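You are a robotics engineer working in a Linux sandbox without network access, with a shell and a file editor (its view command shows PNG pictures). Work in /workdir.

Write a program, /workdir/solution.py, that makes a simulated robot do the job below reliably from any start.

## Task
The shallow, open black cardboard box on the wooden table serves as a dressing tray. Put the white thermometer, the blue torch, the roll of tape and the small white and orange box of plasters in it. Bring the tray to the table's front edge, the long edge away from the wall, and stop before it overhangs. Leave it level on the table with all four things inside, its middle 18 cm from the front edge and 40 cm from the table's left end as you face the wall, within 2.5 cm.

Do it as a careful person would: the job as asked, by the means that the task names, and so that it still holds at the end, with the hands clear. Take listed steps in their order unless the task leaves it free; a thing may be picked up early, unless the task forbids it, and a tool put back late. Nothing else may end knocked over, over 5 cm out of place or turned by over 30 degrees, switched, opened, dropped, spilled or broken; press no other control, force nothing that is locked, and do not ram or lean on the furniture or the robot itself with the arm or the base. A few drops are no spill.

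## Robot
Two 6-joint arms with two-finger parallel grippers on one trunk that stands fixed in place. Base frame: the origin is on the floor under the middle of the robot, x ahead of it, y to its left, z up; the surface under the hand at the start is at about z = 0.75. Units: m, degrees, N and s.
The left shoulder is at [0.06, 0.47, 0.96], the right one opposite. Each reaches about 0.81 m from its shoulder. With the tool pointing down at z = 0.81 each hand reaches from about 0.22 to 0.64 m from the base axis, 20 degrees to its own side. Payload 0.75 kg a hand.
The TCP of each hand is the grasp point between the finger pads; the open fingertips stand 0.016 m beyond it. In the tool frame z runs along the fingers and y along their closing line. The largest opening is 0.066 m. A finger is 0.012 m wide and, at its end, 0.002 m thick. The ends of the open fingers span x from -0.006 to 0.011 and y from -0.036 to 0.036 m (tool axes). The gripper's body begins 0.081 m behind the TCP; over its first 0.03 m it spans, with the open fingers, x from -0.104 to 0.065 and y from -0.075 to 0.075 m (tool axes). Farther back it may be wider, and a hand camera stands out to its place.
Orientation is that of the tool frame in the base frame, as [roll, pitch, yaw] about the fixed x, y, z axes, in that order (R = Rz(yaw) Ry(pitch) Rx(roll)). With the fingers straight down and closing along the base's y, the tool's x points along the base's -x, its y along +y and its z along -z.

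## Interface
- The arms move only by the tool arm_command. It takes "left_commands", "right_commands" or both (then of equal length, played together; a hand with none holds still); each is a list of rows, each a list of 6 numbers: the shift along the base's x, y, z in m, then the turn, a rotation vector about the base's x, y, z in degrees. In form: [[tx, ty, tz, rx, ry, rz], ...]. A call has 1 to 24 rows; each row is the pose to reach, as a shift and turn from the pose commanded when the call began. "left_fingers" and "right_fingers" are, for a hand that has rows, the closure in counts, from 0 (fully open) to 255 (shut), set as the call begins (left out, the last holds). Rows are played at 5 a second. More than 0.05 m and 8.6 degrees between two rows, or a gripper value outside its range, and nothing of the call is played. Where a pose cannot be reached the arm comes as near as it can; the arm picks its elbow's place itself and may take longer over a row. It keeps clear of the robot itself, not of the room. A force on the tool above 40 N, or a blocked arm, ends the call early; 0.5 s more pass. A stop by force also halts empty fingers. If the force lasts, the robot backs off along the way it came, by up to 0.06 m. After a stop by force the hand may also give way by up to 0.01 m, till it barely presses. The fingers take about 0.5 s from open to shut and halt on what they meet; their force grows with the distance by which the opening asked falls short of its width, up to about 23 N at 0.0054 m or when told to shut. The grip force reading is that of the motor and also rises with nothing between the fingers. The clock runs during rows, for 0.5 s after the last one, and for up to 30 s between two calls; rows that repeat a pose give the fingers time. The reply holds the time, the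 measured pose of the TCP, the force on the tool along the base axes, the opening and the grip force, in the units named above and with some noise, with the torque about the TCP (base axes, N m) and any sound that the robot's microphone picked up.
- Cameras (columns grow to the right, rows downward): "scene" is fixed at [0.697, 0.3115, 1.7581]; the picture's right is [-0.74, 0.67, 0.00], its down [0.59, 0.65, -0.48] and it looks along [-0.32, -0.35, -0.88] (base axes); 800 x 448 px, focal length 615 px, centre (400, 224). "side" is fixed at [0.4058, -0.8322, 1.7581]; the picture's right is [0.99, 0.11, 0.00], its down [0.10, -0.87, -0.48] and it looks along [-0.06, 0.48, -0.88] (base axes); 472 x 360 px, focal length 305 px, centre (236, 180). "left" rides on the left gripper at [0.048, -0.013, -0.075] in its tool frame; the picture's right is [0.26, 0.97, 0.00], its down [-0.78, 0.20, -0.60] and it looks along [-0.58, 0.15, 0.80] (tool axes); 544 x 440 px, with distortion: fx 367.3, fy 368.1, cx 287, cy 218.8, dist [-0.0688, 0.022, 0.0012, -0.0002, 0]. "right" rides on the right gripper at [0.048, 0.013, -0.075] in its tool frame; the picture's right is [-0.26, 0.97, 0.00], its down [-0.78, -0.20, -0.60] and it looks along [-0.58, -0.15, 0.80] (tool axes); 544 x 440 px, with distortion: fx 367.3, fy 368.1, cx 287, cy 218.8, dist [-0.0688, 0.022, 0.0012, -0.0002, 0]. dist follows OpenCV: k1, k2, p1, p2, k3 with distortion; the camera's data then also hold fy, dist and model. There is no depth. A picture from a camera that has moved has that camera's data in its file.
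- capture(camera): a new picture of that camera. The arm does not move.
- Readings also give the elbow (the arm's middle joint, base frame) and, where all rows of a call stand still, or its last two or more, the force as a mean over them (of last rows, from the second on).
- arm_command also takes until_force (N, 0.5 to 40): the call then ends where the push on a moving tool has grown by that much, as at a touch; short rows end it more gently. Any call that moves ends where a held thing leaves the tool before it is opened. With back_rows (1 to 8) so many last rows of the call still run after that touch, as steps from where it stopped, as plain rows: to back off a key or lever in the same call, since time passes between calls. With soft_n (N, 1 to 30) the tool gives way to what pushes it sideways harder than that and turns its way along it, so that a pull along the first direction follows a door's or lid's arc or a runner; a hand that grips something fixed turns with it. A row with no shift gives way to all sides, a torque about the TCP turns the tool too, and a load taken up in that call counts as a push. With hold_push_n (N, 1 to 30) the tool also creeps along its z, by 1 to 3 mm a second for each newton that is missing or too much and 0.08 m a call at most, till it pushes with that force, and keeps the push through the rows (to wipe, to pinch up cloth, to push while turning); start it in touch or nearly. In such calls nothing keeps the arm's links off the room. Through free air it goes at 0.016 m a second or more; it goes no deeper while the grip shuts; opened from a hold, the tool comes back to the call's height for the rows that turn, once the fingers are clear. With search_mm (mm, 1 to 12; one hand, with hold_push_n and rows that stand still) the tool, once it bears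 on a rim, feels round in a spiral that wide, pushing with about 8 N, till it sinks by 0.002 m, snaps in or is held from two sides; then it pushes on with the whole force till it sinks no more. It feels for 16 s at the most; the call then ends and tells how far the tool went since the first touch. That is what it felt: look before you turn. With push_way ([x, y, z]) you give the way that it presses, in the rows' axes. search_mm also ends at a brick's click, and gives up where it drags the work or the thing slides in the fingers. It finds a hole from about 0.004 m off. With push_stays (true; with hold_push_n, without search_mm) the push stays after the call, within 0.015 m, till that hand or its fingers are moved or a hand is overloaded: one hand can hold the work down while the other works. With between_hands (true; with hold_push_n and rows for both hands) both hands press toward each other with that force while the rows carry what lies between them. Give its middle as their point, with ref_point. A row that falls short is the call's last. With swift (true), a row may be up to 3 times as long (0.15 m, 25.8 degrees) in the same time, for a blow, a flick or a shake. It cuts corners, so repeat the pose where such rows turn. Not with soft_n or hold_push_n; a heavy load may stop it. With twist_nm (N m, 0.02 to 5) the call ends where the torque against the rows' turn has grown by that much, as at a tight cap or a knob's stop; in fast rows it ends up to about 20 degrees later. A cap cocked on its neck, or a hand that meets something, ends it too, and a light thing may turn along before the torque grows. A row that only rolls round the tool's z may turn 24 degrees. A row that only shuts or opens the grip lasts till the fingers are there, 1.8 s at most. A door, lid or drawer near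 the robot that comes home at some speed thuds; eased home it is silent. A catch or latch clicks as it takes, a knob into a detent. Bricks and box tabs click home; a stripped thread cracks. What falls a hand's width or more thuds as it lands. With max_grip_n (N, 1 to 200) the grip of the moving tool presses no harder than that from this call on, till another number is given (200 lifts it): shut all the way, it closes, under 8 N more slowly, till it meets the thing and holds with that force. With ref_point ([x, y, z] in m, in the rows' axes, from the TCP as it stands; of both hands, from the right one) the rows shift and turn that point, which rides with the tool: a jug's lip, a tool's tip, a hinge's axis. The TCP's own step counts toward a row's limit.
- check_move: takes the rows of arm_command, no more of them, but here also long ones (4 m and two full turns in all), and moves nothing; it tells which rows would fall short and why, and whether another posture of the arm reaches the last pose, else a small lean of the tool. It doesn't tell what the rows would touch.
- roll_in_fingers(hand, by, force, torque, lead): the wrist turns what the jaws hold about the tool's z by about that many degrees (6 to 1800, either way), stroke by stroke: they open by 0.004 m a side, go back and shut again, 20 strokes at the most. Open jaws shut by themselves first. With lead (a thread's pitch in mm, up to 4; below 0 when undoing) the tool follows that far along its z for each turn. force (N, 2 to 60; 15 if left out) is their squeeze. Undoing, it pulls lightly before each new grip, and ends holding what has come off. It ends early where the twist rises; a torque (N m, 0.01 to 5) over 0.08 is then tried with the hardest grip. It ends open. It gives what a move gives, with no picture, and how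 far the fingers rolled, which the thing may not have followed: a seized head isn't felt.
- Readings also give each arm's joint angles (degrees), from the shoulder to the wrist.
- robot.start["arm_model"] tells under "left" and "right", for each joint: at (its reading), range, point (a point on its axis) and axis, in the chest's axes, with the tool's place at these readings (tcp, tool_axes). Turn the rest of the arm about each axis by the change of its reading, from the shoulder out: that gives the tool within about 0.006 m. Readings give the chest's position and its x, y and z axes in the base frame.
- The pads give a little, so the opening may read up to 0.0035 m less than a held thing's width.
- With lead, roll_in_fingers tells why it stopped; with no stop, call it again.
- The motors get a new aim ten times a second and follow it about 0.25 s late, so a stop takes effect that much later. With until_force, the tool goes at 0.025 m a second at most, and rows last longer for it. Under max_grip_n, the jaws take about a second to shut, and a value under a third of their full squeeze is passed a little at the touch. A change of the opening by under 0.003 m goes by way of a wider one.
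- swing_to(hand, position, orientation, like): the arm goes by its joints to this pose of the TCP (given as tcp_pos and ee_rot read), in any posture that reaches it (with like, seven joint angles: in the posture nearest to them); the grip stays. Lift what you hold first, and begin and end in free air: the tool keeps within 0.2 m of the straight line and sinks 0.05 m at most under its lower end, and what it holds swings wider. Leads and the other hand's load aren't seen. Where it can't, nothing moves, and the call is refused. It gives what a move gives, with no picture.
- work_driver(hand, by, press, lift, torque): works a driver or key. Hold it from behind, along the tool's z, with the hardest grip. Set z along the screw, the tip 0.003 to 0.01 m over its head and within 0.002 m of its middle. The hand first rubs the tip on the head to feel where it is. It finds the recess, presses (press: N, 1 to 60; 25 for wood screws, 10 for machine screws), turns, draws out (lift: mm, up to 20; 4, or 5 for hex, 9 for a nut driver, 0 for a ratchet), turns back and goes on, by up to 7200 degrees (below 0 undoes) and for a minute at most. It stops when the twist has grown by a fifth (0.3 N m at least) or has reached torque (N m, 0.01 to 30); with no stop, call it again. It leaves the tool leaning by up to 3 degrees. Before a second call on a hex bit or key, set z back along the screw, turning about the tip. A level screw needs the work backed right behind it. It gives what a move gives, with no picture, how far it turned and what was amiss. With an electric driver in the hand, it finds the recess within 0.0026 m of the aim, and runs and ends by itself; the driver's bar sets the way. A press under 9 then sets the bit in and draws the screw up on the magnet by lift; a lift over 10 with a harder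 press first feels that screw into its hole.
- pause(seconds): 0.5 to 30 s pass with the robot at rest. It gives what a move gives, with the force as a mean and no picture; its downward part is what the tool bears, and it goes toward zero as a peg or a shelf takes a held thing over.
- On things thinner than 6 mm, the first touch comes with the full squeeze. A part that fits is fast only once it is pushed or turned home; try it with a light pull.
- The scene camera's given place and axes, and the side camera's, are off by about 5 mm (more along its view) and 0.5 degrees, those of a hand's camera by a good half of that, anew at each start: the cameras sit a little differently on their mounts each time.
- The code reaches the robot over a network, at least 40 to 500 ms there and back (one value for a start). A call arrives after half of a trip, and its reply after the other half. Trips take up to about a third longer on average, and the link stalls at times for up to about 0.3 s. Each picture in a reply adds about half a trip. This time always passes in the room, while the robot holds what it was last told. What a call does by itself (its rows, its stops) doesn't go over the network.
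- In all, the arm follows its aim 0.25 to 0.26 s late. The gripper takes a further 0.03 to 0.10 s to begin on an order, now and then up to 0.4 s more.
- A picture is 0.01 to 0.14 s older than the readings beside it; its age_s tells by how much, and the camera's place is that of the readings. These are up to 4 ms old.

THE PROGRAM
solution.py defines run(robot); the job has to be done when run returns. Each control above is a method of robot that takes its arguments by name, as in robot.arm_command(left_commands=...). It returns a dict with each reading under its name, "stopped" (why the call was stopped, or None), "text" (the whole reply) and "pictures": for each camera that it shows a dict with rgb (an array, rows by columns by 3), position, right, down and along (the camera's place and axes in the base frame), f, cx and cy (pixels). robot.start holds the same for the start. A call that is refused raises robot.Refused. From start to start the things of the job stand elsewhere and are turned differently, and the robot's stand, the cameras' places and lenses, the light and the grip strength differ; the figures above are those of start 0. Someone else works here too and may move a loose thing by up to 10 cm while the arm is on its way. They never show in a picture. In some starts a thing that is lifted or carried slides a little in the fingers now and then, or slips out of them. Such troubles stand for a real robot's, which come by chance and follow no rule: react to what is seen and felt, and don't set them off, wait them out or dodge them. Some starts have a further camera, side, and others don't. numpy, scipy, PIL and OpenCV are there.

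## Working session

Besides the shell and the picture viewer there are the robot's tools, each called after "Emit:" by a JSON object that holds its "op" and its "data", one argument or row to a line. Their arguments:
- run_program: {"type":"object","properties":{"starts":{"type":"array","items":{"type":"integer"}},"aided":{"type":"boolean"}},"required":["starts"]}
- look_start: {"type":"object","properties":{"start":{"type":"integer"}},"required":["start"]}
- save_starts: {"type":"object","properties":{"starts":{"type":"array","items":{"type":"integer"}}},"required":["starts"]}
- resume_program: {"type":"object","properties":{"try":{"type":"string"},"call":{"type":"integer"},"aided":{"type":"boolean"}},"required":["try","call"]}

Start 0 reads:
t: 0.0
left_tcp_pos: [0.3252, 0.1405, 1.0231]
left_ee_rot: [179.5, -0.4, -180.0]
left_wrist_force: [0.8, 0.9, 0.1]
left_moment: [-0.01, 0.01, 0.01]
left_gripper_width: 0.066
left_finger_force: 0.1
left_joint angles: [51.2, 13.0, 0.0, 80.0, 0.0, 87.6, 51.2]
left_elbow: [0.1376, 0.3732, 1.2408]
right_tcp_pos: [0.2677, -0.1126, 1.0775]
right_ee_rot: [-179.5, -0.3, 180.0]
right_wrist_force: [0.7, 0.8, 0.0]
right_moment: [-0.03, 0.01, -0.02]
right_gripper_width: 0.0661
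right_finger_force: 0.2
right_joint angles: [59.9, 11.4, 0.0, 72.0, 0.0, 97.3, 59.8]
right_elbow: [0.1208, -0.3679, 1.2431]
chest position: [-0.0002, -0.0, 0.9601]
chest axes: [[1.0, -0.0002, 0.0], [0.0002, 1.0, 0.0], [0.0, 0.0, 1.0]]
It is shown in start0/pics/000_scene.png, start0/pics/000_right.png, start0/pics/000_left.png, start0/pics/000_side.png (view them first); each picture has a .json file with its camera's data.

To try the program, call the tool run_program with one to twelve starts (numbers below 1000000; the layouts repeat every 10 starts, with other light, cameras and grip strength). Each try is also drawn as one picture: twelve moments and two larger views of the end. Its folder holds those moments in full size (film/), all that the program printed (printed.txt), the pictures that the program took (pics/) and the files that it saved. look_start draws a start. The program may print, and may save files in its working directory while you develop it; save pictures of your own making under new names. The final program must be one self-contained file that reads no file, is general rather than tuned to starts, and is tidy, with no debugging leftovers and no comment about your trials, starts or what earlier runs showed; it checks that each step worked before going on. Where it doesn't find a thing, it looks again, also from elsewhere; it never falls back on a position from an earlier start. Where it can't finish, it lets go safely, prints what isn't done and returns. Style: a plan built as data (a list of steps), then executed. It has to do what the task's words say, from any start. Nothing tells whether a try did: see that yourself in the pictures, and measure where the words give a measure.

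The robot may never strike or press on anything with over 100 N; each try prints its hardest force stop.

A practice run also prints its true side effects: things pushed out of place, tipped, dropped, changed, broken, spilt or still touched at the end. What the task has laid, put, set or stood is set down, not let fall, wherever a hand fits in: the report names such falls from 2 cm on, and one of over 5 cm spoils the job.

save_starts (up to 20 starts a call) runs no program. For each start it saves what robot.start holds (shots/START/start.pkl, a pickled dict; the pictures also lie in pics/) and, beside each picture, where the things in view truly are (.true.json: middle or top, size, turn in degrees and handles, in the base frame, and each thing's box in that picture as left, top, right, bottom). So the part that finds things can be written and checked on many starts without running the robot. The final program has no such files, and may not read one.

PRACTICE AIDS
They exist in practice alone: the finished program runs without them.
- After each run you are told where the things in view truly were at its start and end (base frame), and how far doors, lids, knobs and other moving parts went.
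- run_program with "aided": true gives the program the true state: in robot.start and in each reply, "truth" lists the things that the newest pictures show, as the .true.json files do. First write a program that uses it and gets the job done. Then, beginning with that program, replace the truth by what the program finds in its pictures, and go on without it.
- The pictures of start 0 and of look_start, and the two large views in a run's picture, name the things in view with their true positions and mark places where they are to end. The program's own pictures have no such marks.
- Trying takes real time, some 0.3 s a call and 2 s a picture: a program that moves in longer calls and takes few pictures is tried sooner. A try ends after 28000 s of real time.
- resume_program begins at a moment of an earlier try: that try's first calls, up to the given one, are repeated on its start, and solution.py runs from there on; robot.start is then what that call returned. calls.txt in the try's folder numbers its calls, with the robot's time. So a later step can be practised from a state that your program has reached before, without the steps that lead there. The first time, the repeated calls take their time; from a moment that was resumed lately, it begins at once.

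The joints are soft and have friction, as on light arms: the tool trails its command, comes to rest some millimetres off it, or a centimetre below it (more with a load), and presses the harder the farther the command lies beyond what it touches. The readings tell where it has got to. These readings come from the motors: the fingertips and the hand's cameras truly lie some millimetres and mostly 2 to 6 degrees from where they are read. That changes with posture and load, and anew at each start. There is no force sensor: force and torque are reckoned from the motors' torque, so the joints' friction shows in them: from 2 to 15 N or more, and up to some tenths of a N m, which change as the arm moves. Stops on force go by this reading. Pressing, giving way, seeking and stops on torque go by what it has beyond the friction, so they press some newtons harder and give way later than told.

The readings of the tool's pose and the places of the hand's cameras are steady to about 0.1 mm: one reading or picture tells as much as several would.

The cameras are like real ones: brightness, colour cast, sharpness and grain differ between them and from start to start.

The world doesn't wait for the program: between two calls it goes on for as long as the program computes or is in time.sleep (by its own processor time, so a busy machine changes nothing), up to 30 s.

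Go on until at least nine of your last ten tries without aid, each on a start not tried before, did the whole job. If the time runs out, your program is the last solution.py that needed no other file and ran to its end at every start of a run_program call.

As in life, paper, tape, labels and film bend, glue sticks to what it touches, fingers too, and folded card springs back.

```bash
cd /workdir; ls -laR . | head -50; cat start0/pics/*.json; nproc; free -g; python3 -c "import cv2, numpy, scipy; print(cv2.__version__, numpy.__version__, scipy.__version__)"; pip list 2>/dev/null
```

```text
.:
total 16
drwxr-xr-x  4 agent agent 4096 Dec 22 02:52 .
drwxr-xr-x 22 root  root  4096 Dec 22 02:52 ..
drwxr-xr-x  2 agent agent 4096 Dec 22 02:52 pics
drwxr-xr-x  3 agent agent 4096 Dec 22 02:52 start0

./pics:
total 8
drwxr-xr-x 2 agent agent 4096 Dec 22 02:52 .
drwxr-xr-x 4 agent agent 4096 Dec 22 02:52 ..

./start0:
total 12
drwxr-xr-x 3 agent agent 4096 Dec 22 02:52 .
drwxr-xr-x 4 agent agent 4096 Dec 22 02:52 ..
drwxr-xr-x 2 agent agent 4096 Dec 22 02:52 pics

./start0/pics:
total 1184
drwxr-xr-x 2 agent agent   4096 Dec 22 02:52 .
drwxr-xr-x 3 agent agent   4096 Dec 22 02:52 ..
-rw-r--r-- 1 agent agent    276 Jan  1  1970 000_left.json
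-rw-r--r-- 1 agent agent 259281 Jan  1  1970 000_left.png
-rw-r--r-- 1 agent agent    276 Jan  1  1970 000_right.json
-rw-r--r-- 1 agent agent 270437 Jan  1  1970 000_right.png
-rw-r--r-- 1 agent agent    195 Jan  1  1970 000_scene.json
-rw-r--r-- 1 agent agent 433573 Jan  1  1970 000_scene.png
-rw-r--r-- 1 agent agent    195 Jan  1  1970 000_side.json
-rw-r--r-- 1 agent agent 214283 Jan  1  1970 000_side.png
{"position": [0.2773, 0.1274, 1.0981], "right": [-0.2561, 0.9666, 0.0105], "down": [0.7794, 0.2001, 0.5938], "along": [0.5718, 0.1603, -0.8046], "f": 367.3, "cx": 287.0, "cy": 218.8, "fy": 368.1, "dist": [-0.0688, 0.022, 0.0012, -0.0002, 0], "model": "radial", "age_s": 0.041}{"position": [0.22, -0.1001, 1.1524], "right": [0.2553, 0.9668, -0.0099], "down": [0.7789, -0.1996, 0.5945], "along": [0.5727, -0.1595, -0.804], "f": 367.3, "cx": 287.0, "cy": 218.8, "fy": 368.1, "dist": [-0.0688, 0.022, 0.0012, -0.0002, 0], "model": "radial", "age_s": 0.045}{"position": [0.697, 0.3115, 1.7581], "right": [-0.7387, 0.674, 0.0], "down": [0.5917, 0.6486, -0.4787], "along": [-0.3226, -0.3536, -0.878], "f": 615.4, "cx": 400.0, "cy": 224.0, "age_s": 0.037}{"position": [0.4058, -0.8322, 1.7581], "right": [0.9934, 0.1145, 0.0], "down": [0.1004, -0.8713, -0.4804], "along": [-0.055, 0.4772, -0.877], "f": 305.3, "cx": 236.0, "cy": 180.0, "age_s": 0.05}2
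               total        used        free      shared  buff/cache   available
Mem:               3           0           3           0           0           3
Swap:              0           0           0
4.12.0 2.3.5 1.16.1
```

View /workdir/start0/pics/000_scene.png

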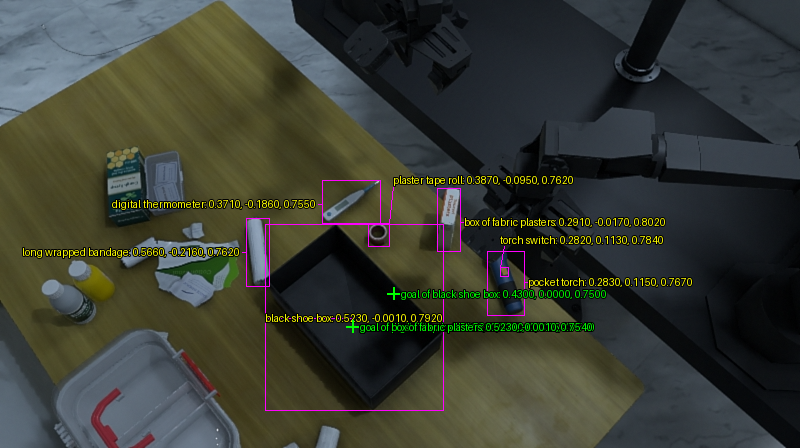

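View /workdir/start0/pics/000_right.png

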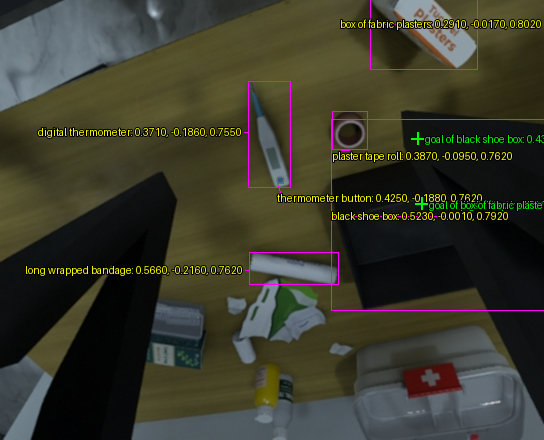

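View /workdir/start0/pics/000_left.png

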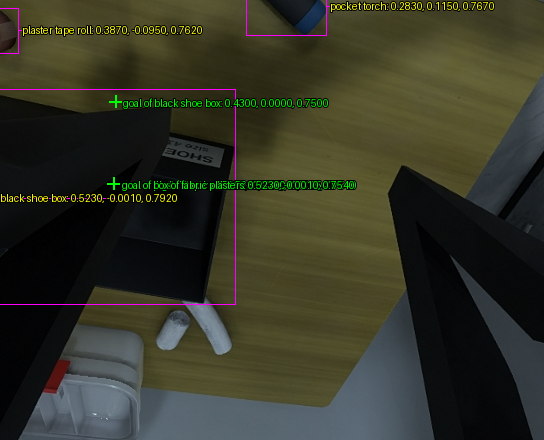

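View /workdir/start0/pics/000_side.png

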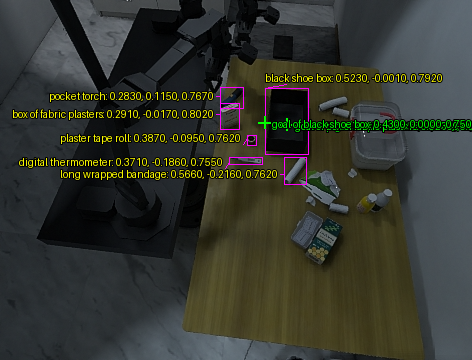

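Emit:
{"op": "save_starts", "data": {
  "starts": [0,1,2,3,4,5,6,7,8,9,10,11,12,13,14,15,16,17,18,19]
}}

```text
shots/0: start.pkl, pics/000_scene.true.json, pics/000_right.true.json, pics/000_left.true.json, pics/000_side.true.json
shots/1: start.pkl, pics/000_scene.true.json, pics/000_right.true.json, pics/000_left.true.json, pics/000_side.true.json
shots/2: start.pkl, pics/000_scene.true.json, pics/000_right.true.json, pics/000_left.true.json, pics/000_side.true.json
shots/3: start.pkl, pics/000_scene.true.json, pics/000_right.true.json, pics/000_left.true.json, pics/000_side.true.json
shots/4: start.pkl, pics/000_scene.true.json, pics/000_right.true.json, pics/000_left.true.json, pics/000_side.true.json
shots/5: start.pkl, pics/000_scene.true.json, pics/000_right.true.json, pics/000_left.true.json, pics/000_side.true.json
shots/6: start.pkl, pics/000_scene.true.json, pics/000_right.true.json, pics/000_left.true.json, pics/000_side.true.json
shots/7: start.pkl, pics/000_scene.true.json, pics/000_right.true.json, pics/000_left.true.json, pics/000_side.true.json
shots/8: start.pkl, pics/000_scene.true.json, pics/000_right.true.json, pics/000_left.true.json, pics/000_side.true.json
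shots/9: start.pkl, pics/000_scene.true.json, pics/000_right.true.json, pics/000_left.true.json, pics/000_side.true.json
shots/10: start.pkl, pics/000_scene.true.json, pics/000_right.true.json, pics/000_left.true.json, pics/000_side.true.json
shots/11: start.pkl, pics/000_scene.true.json, pics/000_right.true.json, pics/000_left.true.json, pics/000_side.true.json
shots/12: start.pkl, pics/000_scene.true.json, pics/000_right.true.json, pics/000_left.true.json, pics/000_side.true.json
shots/13: start.pkl, pics/000_scene.true.json, pics/000_right.true.json, pics/000_left.true.json, pics/000_side.true.json
shots/14: start.pkl, pics/000_scene.true.json, pics/000_right.true.json, pics/000_left.true.json, pics/000_side.true.json
shots/15: start.pkl, pics/000_scene.true.json, pics/000_right.true.json, pics/000_left.true.json, pics/000_side.true.json
shots/16: start.pkl, pics/000_scene.true.json, pics/000_right.true.json, pics/000_left.true.json, pics/000_side.true.json
shots/17: start.pkl, pics/000_scene.true.json, pics/000_right.true.json, pics/000_left.true.json, pics/000_side.true.json
shots/18: start.pkl, pics/000_scene.true.json, pics/000_right.true.json, pics/000_left.true.json, pics/000_side.true.json
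shots/19: start.pkl, pics/000_scene.true.json, pics/000_right.true.json, pics/000_left.true.json, pics/000_side.true.json
```

```bash
cd /workdir; ls -R shots/0; cat shots/0/pics/000_scene.true.json; echo; python3 -c "
import pickle
s=pickle.load(open('shots/0/start.pkl','rb'))
for k,v in s.items():
    if k=='pictures':
        for c,p in v.items():
            print(c,{a:(b if a!='rgb' else b.shape) for a,b in p.items()})
    else: print(k,repr(v))
"
```

```text
shots/0:
pics
start.pkl

shots/0/pics:
000_left.json
000_left.png
000_left.true.json
000_right.json
000_right.png
000_right.true.json
000_scene.json
000_scene.png
000_scene.true.json
000_side.json
000_side.png
000_side.true.json
{"time_s": 0.0, "things": [{"name": "digital thermometer", "centre": [0.371, -0.186, 0.755], "size": [0.129, 0.02, 0.011], "yaw": 177.0, "tilt": 0, "foot_top_z": [0.75, 0.761], "box": [322, 180, 380, 223]}, {"name": "shoe box", "top": [0.523, -0.001, 0.754], "size": [0.254, 0.144], "yaw": -90.0}, {"name": "pocket torch", "centre": [0.283, 0.115, 0.767], "size": [0.13, 0.036, 0.036], "yaw": -118.0, "tilt": 2, "foot_top_z": [0.746, 0.787], "box": [487, 251, 524, 315]}, {"name": "plaster tape roll", "centre": [0.387, -0.095, 0.762], "size": [0.036, 0.036, 0.025], "yaw": -109.0, "tilt": 0, "foot_top_z": [0.75, 0.775], "box": [368, 223, 389, 246]}, {"name": "box of fabric plasters", "centre": [0.291, -0.017, 0.802], "size": [0.072, 0.026, 0.105], "yaw": 36.0, "tilt": 0, "foot_top_z": [0.75, 0.855], "box": [437, 188, 460, 251]}, {"name": "black shoe box", "centre": [0.523, -0.001, 0.792], "size": [0.26, 0.15, 0.085], "yaw": -90.0, "tilt": 0, "foot_top_z": [0.75, 0.835], "box": [265, 224, 443, 410]}, {"name": "table front strip", "top": [0.372, -0.2, 0.75], "size": [1.12, 0.24], "yaw": -90.0},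 {"name": "torch switch", "centre": [0.282, 0.113, 0.784], "moves": "slides", "axis": [-0.47, -0.88, 0.04], "now": 0.0, "shut_open": [0.0, 0.008], "box": [500, 267, 508, 276]}, {"name": "thermometer button", "centre": [0.425, -0.188, 0.762], "moves": "slides", "axis": [0.0, 0.0, -1.0], "now": -0.0, "shut_open": [0.0, 0.001]}, {"name": "long wrapped bandage", "centre": [0.566, -0.216, 0.762], "corners": [[0.607, -0.17, 0.765], [0.585, -0.157, 0.76], [0.526, -0.262, 0.76], [0.548, -0.274, 0.76]], "top_z": 0.775, "box": [246, 218, 269, 286]}]}
stopped None
text 't: 0.0\nleft_tcp_pos: [0.3252, 0.1405, 1.0231]\nleft_ee_rot: [179.5, -0.4, -180.0]\nleft_wrist_force: [0.8, 0.9, 0.1]\nleft_moment: [-0.01, 0.01, 0.01]\nleft_gripper_width: 0.066\nleft_finger_force: 0.1\nleft_joint angles: [51.2, 13.0, 0.0, 80.0, 0.0, 87.6, 51.2]\nleft_elbow: [0.1376, 0.3732, 1.2408]\nright_tcp_pos: [0.2677, -0.1126, 1.0775]\nright_ee_rot: [-179.5, -0.3, 180.0]\nright_wrist_force: [0.7, 0.8, 0.0]\nright_moment: [-0.03, 0.01, -0.02]\nright_gripper_width: 0.0661\nright_finger_force: 0.2\nright_joint angles: [59.9, 11.4, 0.0, 72.0, 0.0, 97.3, 59.8]\nright_elbow: [0.1208, -0.3679, 1.2431]\nchest position: [-0.0002, -0.0, 0.9601]\nchest axes: [[1.0, -0.0002, 0.0], [0.0002, 1.0, 0.0], [0.0, 0.0, 1.0]]'
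t 0.0
left_tcp_pos [0.3252, 0.1405, 1.0231]
left_ee_rot [179.5, -0.4, -180.0]
left_wrist_force [0.8, 0.9, 0.1]
left_moment [-0.01, 0.01, 0.01]
left_gripper_width 0.066
left_finger_force 0.1
left_joint angles [51.2, 13.0, 0.0, 80.0, 0.0, 87.6, 51.2]
left_elbow [0.1376, 0.3732, 1.2408]
right_tcp_pos [0.2677, -0.1126, 1.0775]
right_ee_rot [-179.5, -0.3, 180.0]
right_wrist_force [0.7, 0.8, 0.0]
right_moment [-0.03, 0.01, -0.02]
right_gripper_width 0.0661
right_finger_force 0.2
right_joint angles [59.9, 11.4, 0.0, 72.0, 0.0, 97.3, 59.8]
right_elbow [0.1208, -0.3679, 1.2431]
chest position [-0.0002, -0.0, 0.9601]
chest axes [[1.0, -0.0002, 0.0], [0.0002, 1.0, 0.0], [0.0, 0.0, 1.0]]
scene {'position': array([0.697 , 0.3115, 1.7581]), 'right': array([-0.7387,  0.674 ,  0.    ]), 'down': array([ 0.5917,  0.6486, -0.4787]), 'along': array([-0.3226, -0.3536, -0.878 ]), 'f': 615.4, 'cx': 400.0, 'cy': 224.0, 'age_s': 0.037, 'rgb': (448, 800, 3)}
right {'position': array([ 0.22  , -0.1001,  1.1524]), 'right': array([ 0.2553,  0.9668, -0.0099]), 'down': array([ 0.7789, -0.1996,  0.5945]), 'along': array([ 0.5727, -0.1595, -0.804 ]), 'f': 367.3, 'cx': 287.0, 'cy': 218.8, 'fy': 368.1, 'dist': array([-0.0688,  0.022 ,  0.0012, -0.0002,  0.    ]), 'model': 'radial', 'age_s': 0.045, 'rgb': (440, 544, 3)}
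left {'position': array([0.2773, 0.1274, 1.0981]), 'right': array([-0.2561,  0.9666,  0.0105]), 'down': array([0.7794, 0.2001, 0.5938]), 'along': array([ 0.5718,  0.1603, -0.8046]), 'f': 367.3, 'cx': 287.0, 'cy': 218.8, 'fy': 368.1, 'dist': array([-0.0688,  0.022 ,  0.0012, -0.0002,  0.    ]), 'model': 'radial', 'age_s': 0.041, 'rgb': (440, 544, 3)}
side {'position': array([ 0.4058, -0.8322,  1.7581]), 'right': array([0.9934, 0.1145, 0.    ]), 'down': array([ 0.1004, -0.8713, -0.4804]), 'along': array([-0.055 ,  0.4772, -0.877 ]), 'f': 305.3, 'cx': 236.0, 'cy': 180.0, 'age_s': 0.05, 'rgb': (360, 472, 3)}
arm_model {'left': {'at': [51.19, 13.05, 0.0, 80.0, -0.02, 87.63, 51.15], 'range': [[-175.0, 175.0], [-104.0, 70.0], [0.0, 0.0], [2.0, 178.0], [-175.0, 175.0], [-105.0, 126.0], [-175.0, 175.0]], 'point': [[0.06, 0.47, -0.048], [0.06, 0.47, 0.0], [0.06, 0.47, 0.0], [0.1388, 0.372, 0.2788], [0.264, 0.2164, 0.2682], [0.3266, 0.1386, 0.2629], [0.3258, 0.1396, 0.1581]], 'axis': [[0.0, 0.0, -1.0], [0.7792, 0.6267, 0.0], [0.0, 0.0, 0.0], [0.7792, 0.6267, 0.0], [-0.6258, 0.7781, 0.0532], [0.7793, 0.6267, 0.0004], [0.0071, -0.0095, 0.9999]], 'slides': [False, False, False, False, False, False, False], 'tcp': [0.3252, 0.1405, 0.0631], 'tool_axes': [[-1.0, -0.0001, 0.0063], [0.0, 1.0, 0.0095], [-0.0063, 0.0095, -0.9999]]}, 'right': {'at': [59.86, 11.36, 0.0, 71.97, 0.04, 97.28, 59.78], 'range': [[-175.0, 175.0], [-104.0, 70.0], [0.0, 0.0], [2.0, 178.0], [-175.0, 175.0], [-105.0, 126.0], [-175.0, 175.0]], 'point': [[0.06, -0.47, -0.0481], [0.06, -0.47, 0.0], [0.06, -0.47, 0.0], [0.119, -0.3684, 0.2824], [0.2187, -0.1966, 0.3056], [0.2686, -0.1107, 0.3172], [0.268, -0.1116, 0.2125]], 'axis': [[0.0, 0.0, 1.0], [-0.8648, 0.5021, 0.0], [0.0, 0.0, 0.0], [-0.8648, 0.5021, 0.0], [0.4987, 0.859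, 0.1161], [-0.8649, 0.502, 0.0007], [-0.006, -0.0089, -0.9999]], 'slides': [False, False, False, False, False, False, False], 'tcp': [0.2675, -0.1125, 0.1175], 'tool_axes': [[-1.0, -0.0007, 0.0052], [-0.0007, 1.0, -0.0089], [-0.0052, -0.0089, -0.9999]]}}
```

```bash
cd /workdir; cat > tr.py <<'E'
import json,glob,pickle,sys
for s in range(20):
    st=pickle.load(open(f'shots/{s}/start.pkl','rb'))
    print('==',s,list(st['pictures']),st['left_tcp_pos'],st['right_tcp_pos'],st['chest position'])
    p=st['pictures']['scene'];print('  scene',p['position'],p['along'],p['f'],p['rgb'].shape)
    seen=set()
    for f in sorted(glob.glob(f'shots/{s}/pics/*.true.json')):
        for t in json.load(open(f))['things']:
            if t['name'] in seen: continue
            seen.add(t['name'])
            if s<12 : print('  ',t['name'],t.get('centre',t.get('top')),t.get('size'),t.get('yaw'),t.get('tilt'))
E
python3 tr.py
```

```text
== 0 ['scene', 'right', 'left', 'side'] [0.3252, 0.1405, 1.0231] [0.2677, -0.1126, 1.0775] [-0.0002, -0.0, 0.9601]
  scene [0.697  0.3115 1.7581] [-0.3226 -0.3536 -0.878 ] 615.4 (448, 800, 3)
   digital thermometer [0.371, -0.186, 0.755] [0.129, 0.02, 0.011] 177.0 0
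   shoe box [0.523, -0.001, 0.754] [0.254, 0.144] -90.0 None
   pocket torch [0.283, 0.115, 0.767] [0.13, 0.036, 0.036] -118.0 2
   plaster tape roll [0.387, -0.095, 0.762] [0.036, 0.036, 0.025] -109.0 0
   box of fabric plasters [0.291, -0.017, 0.802] [0.072, 0.026, 0.105] 36.0 0
   black shoe box [0.523, -0.001, 0.792] [0.26, 0.15, 0.085] -90.0 0
   table front strip [0.372, -0.2, 0.75] [1.12, 0.24] -90.0 None
   torch switch [0.282, 0.113, 0.784] None None None
   thermometer button [0.425, -0.188, 0.762] None None None
   long wrapped bandage [0.566, -0.216, 0.762] None None None
== 1 ['scene', 'right', 'left', 'side'] [0.3087, 0.1742, 1.0587] [0.3382, -0.1035, 0.9849] [0.0, -0.0, 0.96]
  scene [0.6894 0.5369 1.5867] [-0.406  -0.5293 -0.745 ] 537.7 (448, 800, 3)
   digital thermometer [0.3, -0.264, 0.755] [0.129, 0.02, 0.011] -127.0 0
   shoe box [0.474, 0.073, 0.754] [0.254, 0.144] -90.0 None
   pocket torch [0.404, 0.301, 0.767] [0.13, 0.036, 0.036] 135.0 2
   plaster tape roll [0.258, -0.093, 0.762] [0.036, 0.036, 0.025] -3.0 0
   box of fabric plasters [0.342, 0.07, 0.802] [0.072, 0.026, 0.105] 46.0 0
   black shoe box [0.474, 0.073, 0.792] [0.26, 0.15, 0.085] -90.0 0
   table front strip [0.272, -0.15, 0.75] [1.12, 0.24] -90.0 None
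   thermometer button [0.333, -0.221, 0.762] None None None
   long wrapped bandage [0.466, -0.166, 0.762] None None None
   torch switch [0.402, 0.303, 0.784] None None None
   torn foil wrapper [0.562, -0.219, 0.753] None None None
   paper scrap [0.528, -0.283, 0.754] None None None
   torn paper sleeve [0.591, -0.186, 0.754] None None None
   red latch [0.66, -0.013, 0.848] None None None
   clear case lid [0.51, -0.398, 0.778] None None None
   alcohol swab sachet [0.525, -0.375, 0.756] None None None
== 2 ['scene', 'right', 'left', 'side'] [0.34, 0.0995, 0.9852] [0.3573, -0.2175, 1.0383] [0.0, -0.0, 0.96]
  scene [0.8212 0.8198 1.6805] [-0.3965 -0.6494 -0.649 ] 615.4 (448, 800, 3)
   digital thermometer [0.325, -0.171, 0.755] [0.129, 0.02, 0.011] 47.0 0
   shoe box [0.568, -0.042, 0.754] [0.254, 0.144] -90.0 None
   pocket torch [0.337, 0.243, 0.767] [0.13, 0.036, 0.036] -111.0 2
   plaster tape roll [0.453, -0.098, 0.762] [0.036, 0.036, 0.025] -149.0 0
   box of fabric plasters [0.282, -0.061, 0.802] [0.072, 0.026, 0.105] -92.0 0
   black shoe box [0.568, -0.042, 0.792] [0.26, 0.15, 0.085] -90.0 0
   table front strip [0.372, -0.25, 0.75] [1.12, 0.24] -90.0 None
   torch switch [0.337, 0.24, 0.784] None None None
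   long wrapped bandage [0.566, -0.266, 0.762] None None None
   paper scrap [0.628, -0.383, 0.754] None None None
   torn foil wrapper [0.662, -0.319, 0.753] None None None
   long gauze roll [0.718, 0.09, 0.763] None None None
   torn paper sleeve [0.691, -0.286, 0.754] None None None
== 3 ['scene', 'right', 'left', 'side'] [0.3335, 0.119, 1.0285] [0.3158, -0.1607, 1.0752] [-0.0, 0.0, 0.9599]
  scene [ 0.6278 -1.2711  1.8123] [-0.1799  0.6438 -0.7438] 587.9 (448, 800, 3)
   digital thermometer [0.363, -0.321, 0.755] [0.129, 0.02, 0.011] 71.0 0
   shoe box [0.518, -0.009, 0.754] [0.254, 0.144] -90.0 None
   pocket torch [0.365, 0.244, 0.767] [0.13, 0.036, 0.036] -86.0 2
   plaster tape roll [0.399, -0.089, 0.762] [0.036, 0.036, 0.025] 48.0 0
   box of fabric plasters [0.268, 0.045, 0.802] [0.072, 0.026, 0.105] -29.0 0
   black shoe box [0.518, -0.009, 0.792] [0.26, 0.15, 0.085] -90.0 0
   table front strip [0.322, -0.25, 0.75] [1.12, 0.24] -90.0 None
   torch switch [0.365, 0.241, 0.784] None None None
   thermometer button [0.345, -0.371, 0.762] None None None
   long wrapped bandage [0.516, -0.266, 0.762] None None None
   long gauze roll [0.668, 0.09, 0.763] None None None
== 4 ['scene', 'right', 'left', 'side'] [0.2823, 0.0658, 1.0544] [0.3659, -0.203, 1.032] [-0.0, -0.0, 0.96]
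  scene [0.5325 0.6554 1.4153] [-0.2347 -0.7397 -0.6307] 517.5 (448, 800, 3)
   digital thermometer [0.365, -0.126, 0.755] [0.129, 0.02, 0.011] -11.0 0
   shoe box [0.52, 0.006, 0.754] [0.254, 0.144] -90.0 None
   pocket torch [0.478, 0.215, 0.767] [0.13, 0.036, 0.036] 59.0 2
   plaster tape roll [0.484, -0.325, 0.762] [0.036, 0.036, 0.025] 111.0 0
   box of fabric plasters [0.289, -0.033, 0.802] [0.072, 0.026, 0.105] -163.0 0
   black shoe box [0.52, 0.006, 0.792] [0.26, 0.15, 0.085] -90.0 0
   table front strip [0.372, -0.25, 0.75] [1.12, 0.24] -90.0 None
   thermometer button [0.313, -0.116, 0.762] None None None
   long wrapped bandage [0.566, -0.266, 0.762] None None None
   torch switch [0.479, 0.217, 0.784] None None None
   paper scrap [0.628, -0.383, 0.754] None None None
   torn foil wrapper [0.662, -0.319, 0.753] None None None
   torn paper sleeve [0.691, -0.286, 0.754] None None None
   red latch [0.76, -0.113, 0.848] None None None
== 5 ['scene', 'right', 'left', 'side'] [0.3393, 0.1028, 1.0335] [0.3073, -0.1769, 1.1062] [0.0, -0.0001, 0.96]
  scene [-0.2399  0.4801  1.4506] [ 0.5503 -0.6074 -0.5729] 615.4 (448, 800, 3)
   digital thermometer [0.279, -0.281, 0.755] [0.129, 0.02, 0.011] 131.0 0
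   shoe box [0.489, 0.065, 0.754] [0.254, 0.144] -90.0 None
   pocket torch [0.32, 0.071, 0.767] [0.13, 0.036, 0.036] 17.0 2
   plaster tape roll [0.388, -0.193, 0.762] [0.036, 0.036, 0.025] 130.0 0
   box of fabric plasters [0.406, -0.116, 0.802] [0.072, 0.026, 0.105] -94.0 0
   black shoe box [0.489, 0.065, 0.792] [0.26, 0.15, 0.085] -90.0 0
   table front strip [0.322, -0.25, 0.75] [1.12, 0.24] -90.0 None
   torch switch [0.322, 0.071, 0.784] None None None
   thermometer button [0.315, -0.321, 0.762] None None None
   long wrapped bandage [0.516, -0.266, 0.762] None None None
   long gauze roll [0.668, 0.09, 0.763] None None None
== 6 ['scene', 'right', 'left', 'side'] [0.3691, 0.1975, 1.0363] [0.3447, -0.0804, 1.013] [-0.0002, 0.0001, 0.9599]
  scene [ 0.6546 -0.985   1.4428] [-0.3085  0.7035 -0.6403] 397.2 (448, 800, 3)
   digital thermometer [0.275, -0.286, 0.755] [0.129, 0.02, 0.011] -74.0 0
   shoe box [0.532, 0.069, 0.754] [0.254, 0.144] -90.0 None
   pocket torch [0.398, 0.334, 0.767] [0.13, 0.036, 0.036] -49.0 2
   plaster tape roll [0.342, -0.053, 0.762] [0.036, 0.036, 0.025] -62.0 0
   box of fabric plasters [0.39, 0.101, 0.802] [0.072, 0.026, 0.105] -37.0 0
   black shoe box [0.532, 0.069, 0.792] [0.26, 0.15, 0.085] -90.0 0
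   table front strip [0.322, -0.15, 0.75] [1.12, 0.24] -90.0 None
   torch switch [0.399, 0.332, 0.784] None None None
   long wrapped bandage [0.516, -0.166, 0.762] None None None
   torn foil wrapper [0.612, -0.219, 0.753] None None None
   paper scrap [0.578, -0.283, 0.754] None None None
   long gauze roll [0.669, 0.19, 0.763] None None None
   red latch [0.71, -0.013, 0.848] None None None
   torn paper sleeve [0.641, -0.186, 0.754] None None None
   short gauze roll [0.702, 0.142, 0.764] None None None
   clear case lid [0.559, -0.398, 0.778] None None None
== 7 ['scene', 'right', 'left', 'side'] [0.3294, 0.1316, 1.0273] [0.3357, -0.1133, 1.0212] [-0.0, 0.0, 0.9601]
  scene [ 0.606  -1.0371  1.5384] [-0.1799  0.6529 -0.7357] 400.3 (448, 800, 3)
   digital thermometer [0.344, -0.143, 0.755] [0.129, 0.02, 0.011] 177.0 0
   shoe box [0.516, 0.09, 0.754] [0.254, 0.144] -90.0 None
   pocket torch [0.296, 0.142, 0.767] [0.13, 0.036, 0.036] -17.0 2
   plaster tape roll [0.442, -0.259, 0.762] [0.036, 0.036, 0.025] 144.0 0
   box of fabric plasters [0.313, 0.026, 0.802] [0.072, 0.026, 0.105] 34.0 0
   black shoe box [0.516, 0.09, 0.792] [0.26, 0.15, 0.085] -90.0 0
   table front strip [0.322, -0.25, 0.75] [1.12, 0.24] -90.0 None
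   torch switch [0.299, 0.141, 0.784] None None None
   thermometer button [0.398, -0.146, 0.762] None None None
   long wrapped bandage [0.516, -0.266, 0.762] None None None
   red latch [0.71, -0.113, 0.848] None None None
   long gauze roll [0.668, 0.09, 0.763] None None None
   torn foil wrapper [0.612, -0.319, 0.753] None None None
   torn paper sleeve [0.641, -0.286, 0.754] None None None
== 8 ['scene', 'right', 'left', 'side'] [0.3264, 0.1382, 1.0303] [0.3133, -0.1652, 1.0648] [0.0002, -0.0, 0.9601]
  scene [0.7591 0.417  1.6654] [-0.5051 -0.4073 -0.7609] 586.8 (448, 800, 3)
   digital thermometer [0.287, -0.335, 0.755] [0.129, 0.02, 0.011] 85.0 0
   shoe box [0.485, 0.09, 0.754] [0.254, 0.144] -90.0 None
   pocket torch [0.273, 0.341, 0.767] [0.13, 0.036, 0.036] 128.0 2
   plaster tape roll [0.375, -0.293, 0.762] [0.036, 0.036, 0.025] -126.0 0
   box of fabric plasters [0.35, -0.124, 0.802] [0.072, 0.026, 0.105] 87.0 0
   black shoe box [0.485, 0.09, 0.792] [0.26, 0.15, 0.085] -90.0 0
   table front strip [0.272, -0.2, 0.75] [1.12, 0.24] -90.0 None
   torch switch [0.271, 0.343, 0.784] None None None
   long wrapped bandage [0.466, -0.216, 0.762] None None None
   thermometer button [0.283, -0.388, 0.762] None None None
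   long gauze roll [0.619, 0.14, 0.763] None None None
   torn foil wrapper [0.562, -0.269, 0.753] None None None
   paper scrap [0.528, -0.333, 0.754] None None None
   short gauze roll [0.652, 0.092, 0.764] None None None
   red latch [0.66, -0.063, 0.848] None None None
   torn paper sleeve [0.591, -0.236, 0.754] None None None
== 9 ['scene', 'right', 'left', 'side'] [0.3365, 0.1099, 1.008] [0.3462, -0.2349, 1.0865] [0.0, 0.0001, 0.9599]
  scene [0.8199 0.115  1.7537] [-0.4877 -0.2939 -0.8221] 615.4 (448, 800, 3)
   digital thermometer [0.227, -0.346, 0.755] [0.129, 0.02, 0.011] -114.0 0
   shoe box [0.501, -0.013, 0.754] [0.254, 0.144] -90.0 None
   pocket torch [0.3, 0.24, 0.767] [0.13, 0.036, 0.036] 38.0 2
   plaster tape roll [0.43, -0.351, 0.762] [0.036, 0.036, 0.025] -177.0 0
   box of fabric plasters [0.211, -0.023, 0.802] [0.072, 0.026, 0.105] 88.0 0
   black shoe box [0.501, -0.013, 0.792] [0.26, 0.15, 0.085] -90.0 0
   table front strip [0.322, -0.3, 0.75] [1.12, 0.24] -90.0 None
   torch switch [0.302, 0.242, 0.784] None None None
   long wrapped bandage [0.516, -0.316, 0.762] None None None
   long gauze roll [0.668, 0.04, 0.763] None None None
   red latch [0.71, -0.163, 0.848] None None None
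   torn foil wrapper [0.612, -0.369, 0.753] None None None
   paper scrap [0.578, -0.433, 0.754] None None None
== 10 ['scene', 'right', 'left', 'side'] [0.3391, 0.1017, 0.9853] [0.3188, -0.155, 1.0318] [0.0001, 0.0002, 0.9599]
  scene [ 0.5517 -1.0396  1.5127] [-0.1569  0.6868 -0.7098] 397.9 (448, 800, 3)
   digital thermometer [0.372, -0.186, 0.755] [0.129, 0.02, 0.011] 177.0 0
   shoe box [0.523, -0.001, 0.754] [0.254, 0.144] -90.0 None
   pocket torch [0.283, 0.115, 0.767] [0.13, 0.036, 0.036] -118.0 2
   plaster tape roll [0.387, -0.095, 0.762] [0.036, 0.036, 0.025] -108.0 0
   box of fabric plasters [0.291, -0.017, 0.802] [0.072, 0.026, 0.105] 36.0 0
   black shoe box [0.523, -0.001, 0.792] [0.26, 0.15, 0.085] -90.0 0
   table front strip [0.372, -0.2, 0.75] [1.12, 0.24] -90.0 None
   thermometer button [0.425, -0.188, 0.762] None None None
   long wrapped bandage [0.566, -0.216, 0.762] None None None
   long gauze roll [0.718, 0.14, 0.763] None None None
   paper scrap [0.628, -0.333, 0.754] None None None
== 11 ['scene', 'right', 'left', 'side'] [0.318, 0.1569, 1.0896] [0.2807, -0.0731, 1.05] [-0.0002, 0.0, 0.96]
  scene [ 0.4844 -0.942   1.5696] [-0.1694  0.654  -0.7373] 370.6 (448, 800, 3)
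   digital thermometer [0.3, -0.264, 0.755] [0.129, 0.02, 0.011] -127.0 0
   shoe box [0.474, 0.073, 0.754] [0.254, 0.144] -90.0 None
   pocket torch [0.404, 0.301, 0.767] [0.13, 0.036, 0.036] 135.0 2
   plaster tape roll [0.258, -0.093, 0.762] [0.036, 0.036, 0.025] -3.0 0
   box of fabric plasters [0.342, 0.07, 0.802] [0.072, 0.026, 0.105] 46.0 0
   black shoe box [0.474, 0.073, 0.792] [0.26, 0.15, 0.085] -90.0 0
   table front strip [0.272, -0.15, 0.75] [1.12, 0.24] -90.0 None
   thermometer button [0.333, -0.221, 0.762] None None None
   torch switch [0.402, 0.303, 0.784] None None None
   long wrapped bandage [0.466, -0.166, 0.762] None None None
   red latch [0.66, -0.013, 0.848] None None None
   torn foil wrapper [0.562, -0.219, 0.753] None None None
   paper scrap [0.528, -0.283, 0.754] None None None
   long gauze roll [0.619, 0.19, 0.763] None None None
   torn paper sleeve [0.591, -0.186, 0.754] None None None
== 12 ['scene', 'right', 'left', 'side'] [0.343, 0.0881, 0.9851] [0.3778, -0.1782, 1.0096] [-0.0, 0.0001, 0.96]
  scene [0.8718 0.2536 1.6681] [-0.5165 -0.3507 -0.7812] 615.4 (448, 800, 3)
== 13 ['scene', 'right', 'left', 'side'] [0.3311, 0.1251, 1.01] [0.3087, -0.1737, 1.0871] [0.0, 0.0001, 0.9601]
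  scene [ 0.6512 -0.7874  1.7491] [-0.256   0.4573 -0.8516] 352.9 (448, 800, 3)
== 14 ['scene', 'right', 'left', 'side'] [0.3382, 0.1041, 1.039] [0.3738, -0.1873, 1.0082] [-0.0001, -0.0, 0.9601]
  scene [0.7152 0.2472 1.7587] [-0.3212 -0.323  -0.8902] 576.3 (448, 800, 3)
== 15 ['scene', 'right', 'left', 'side'] [0.3393, 0.1024, 1.0203] [0.3222, -0.1469, 1.0671] [-0.0, -0.0001, 0.9602]
  scene [ 0.7619 -0.7537  1.7111] [-0.3516  0.3969 -0.8478] 440.9 (448, 800, 3)
== 16 ['scene', 'right', 'left', 'side'] [0.2915, 0.2021, 1.1116] [0.3465, -0.0721, 1.0228] [-0.0002, 0.0, 0.9599]
  scene [ 0.082  -1.0145  1.4777] [ 0.2159  0.7122 -0.6679] 502.6 (448, 800, 3)
== 17 ['scene', 'right', 'left', 'side'] [0.2704, 0.1061, 1.0645] [0.3721, -0.1913, 1.0256] [-0.0, -0.0001, 0.9602]
  scene [0.4553 0.6361 1.9822] [-0.1411 -0.5247 -0.8395] 615.4 (448, 800, 3)
== 18 ['scene', 'right', 'left', 'side'] [0.3806, 0.1724, 0.9857] [0.2721, -0.0995, 1.0658] [0.0001, 0.0001, 0.9599]
  scene [ 0.5004 -0.8753  1.6942] [-0.1878  0.5565 -0.8093] 344.0 (448, 800, 3)
== 19 ['scene', 'right', 'left', 'side'] [0.2808, 0.0737, 1.0525] [0.3343, -0.2517, 1.0492] [0.0, -0.0001, 0.96]
  scene [0.8116 0.0291 1.7924] [-0.4901 -0.1912 -0.8504] 572.3 (448, 800, 3)
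```

```bash
cd /workdir; cat > mont.py <<'E'
import pickle,numpy as np,cv2,sys
def mont(starts,cam,out,cols=2,sc=1):
    ims=[]
    for s in starts:
        st=pickle.load(open(f'shots/{s}/start.pkl','rb'))
        if cam not in st['pictures']: continue
        im=np.ascontiguousarray(st['pictures'][cam]['rgb'][:,:,::-1])
        im=cv2.resize(im,None,fx=sc,fy=sc)
        cv2.putText(im,str(s),(5,20),0,0.7,(0,0,255),2)
        ims.append(im)
    while len(ims)%cols: ims.append(ims[0]*0)
    cv2.imwrite(out,np.vstack([np.hstack(ims[i:i+cols]) for i in range(0,len(ims),cols)]))
if __name__=='__main__':
    mont(range(0,6),'scene','m0.png');mont(range(6,12),'scene','m1.png')
E
python3 mont.py
```

```text
(no output)
```

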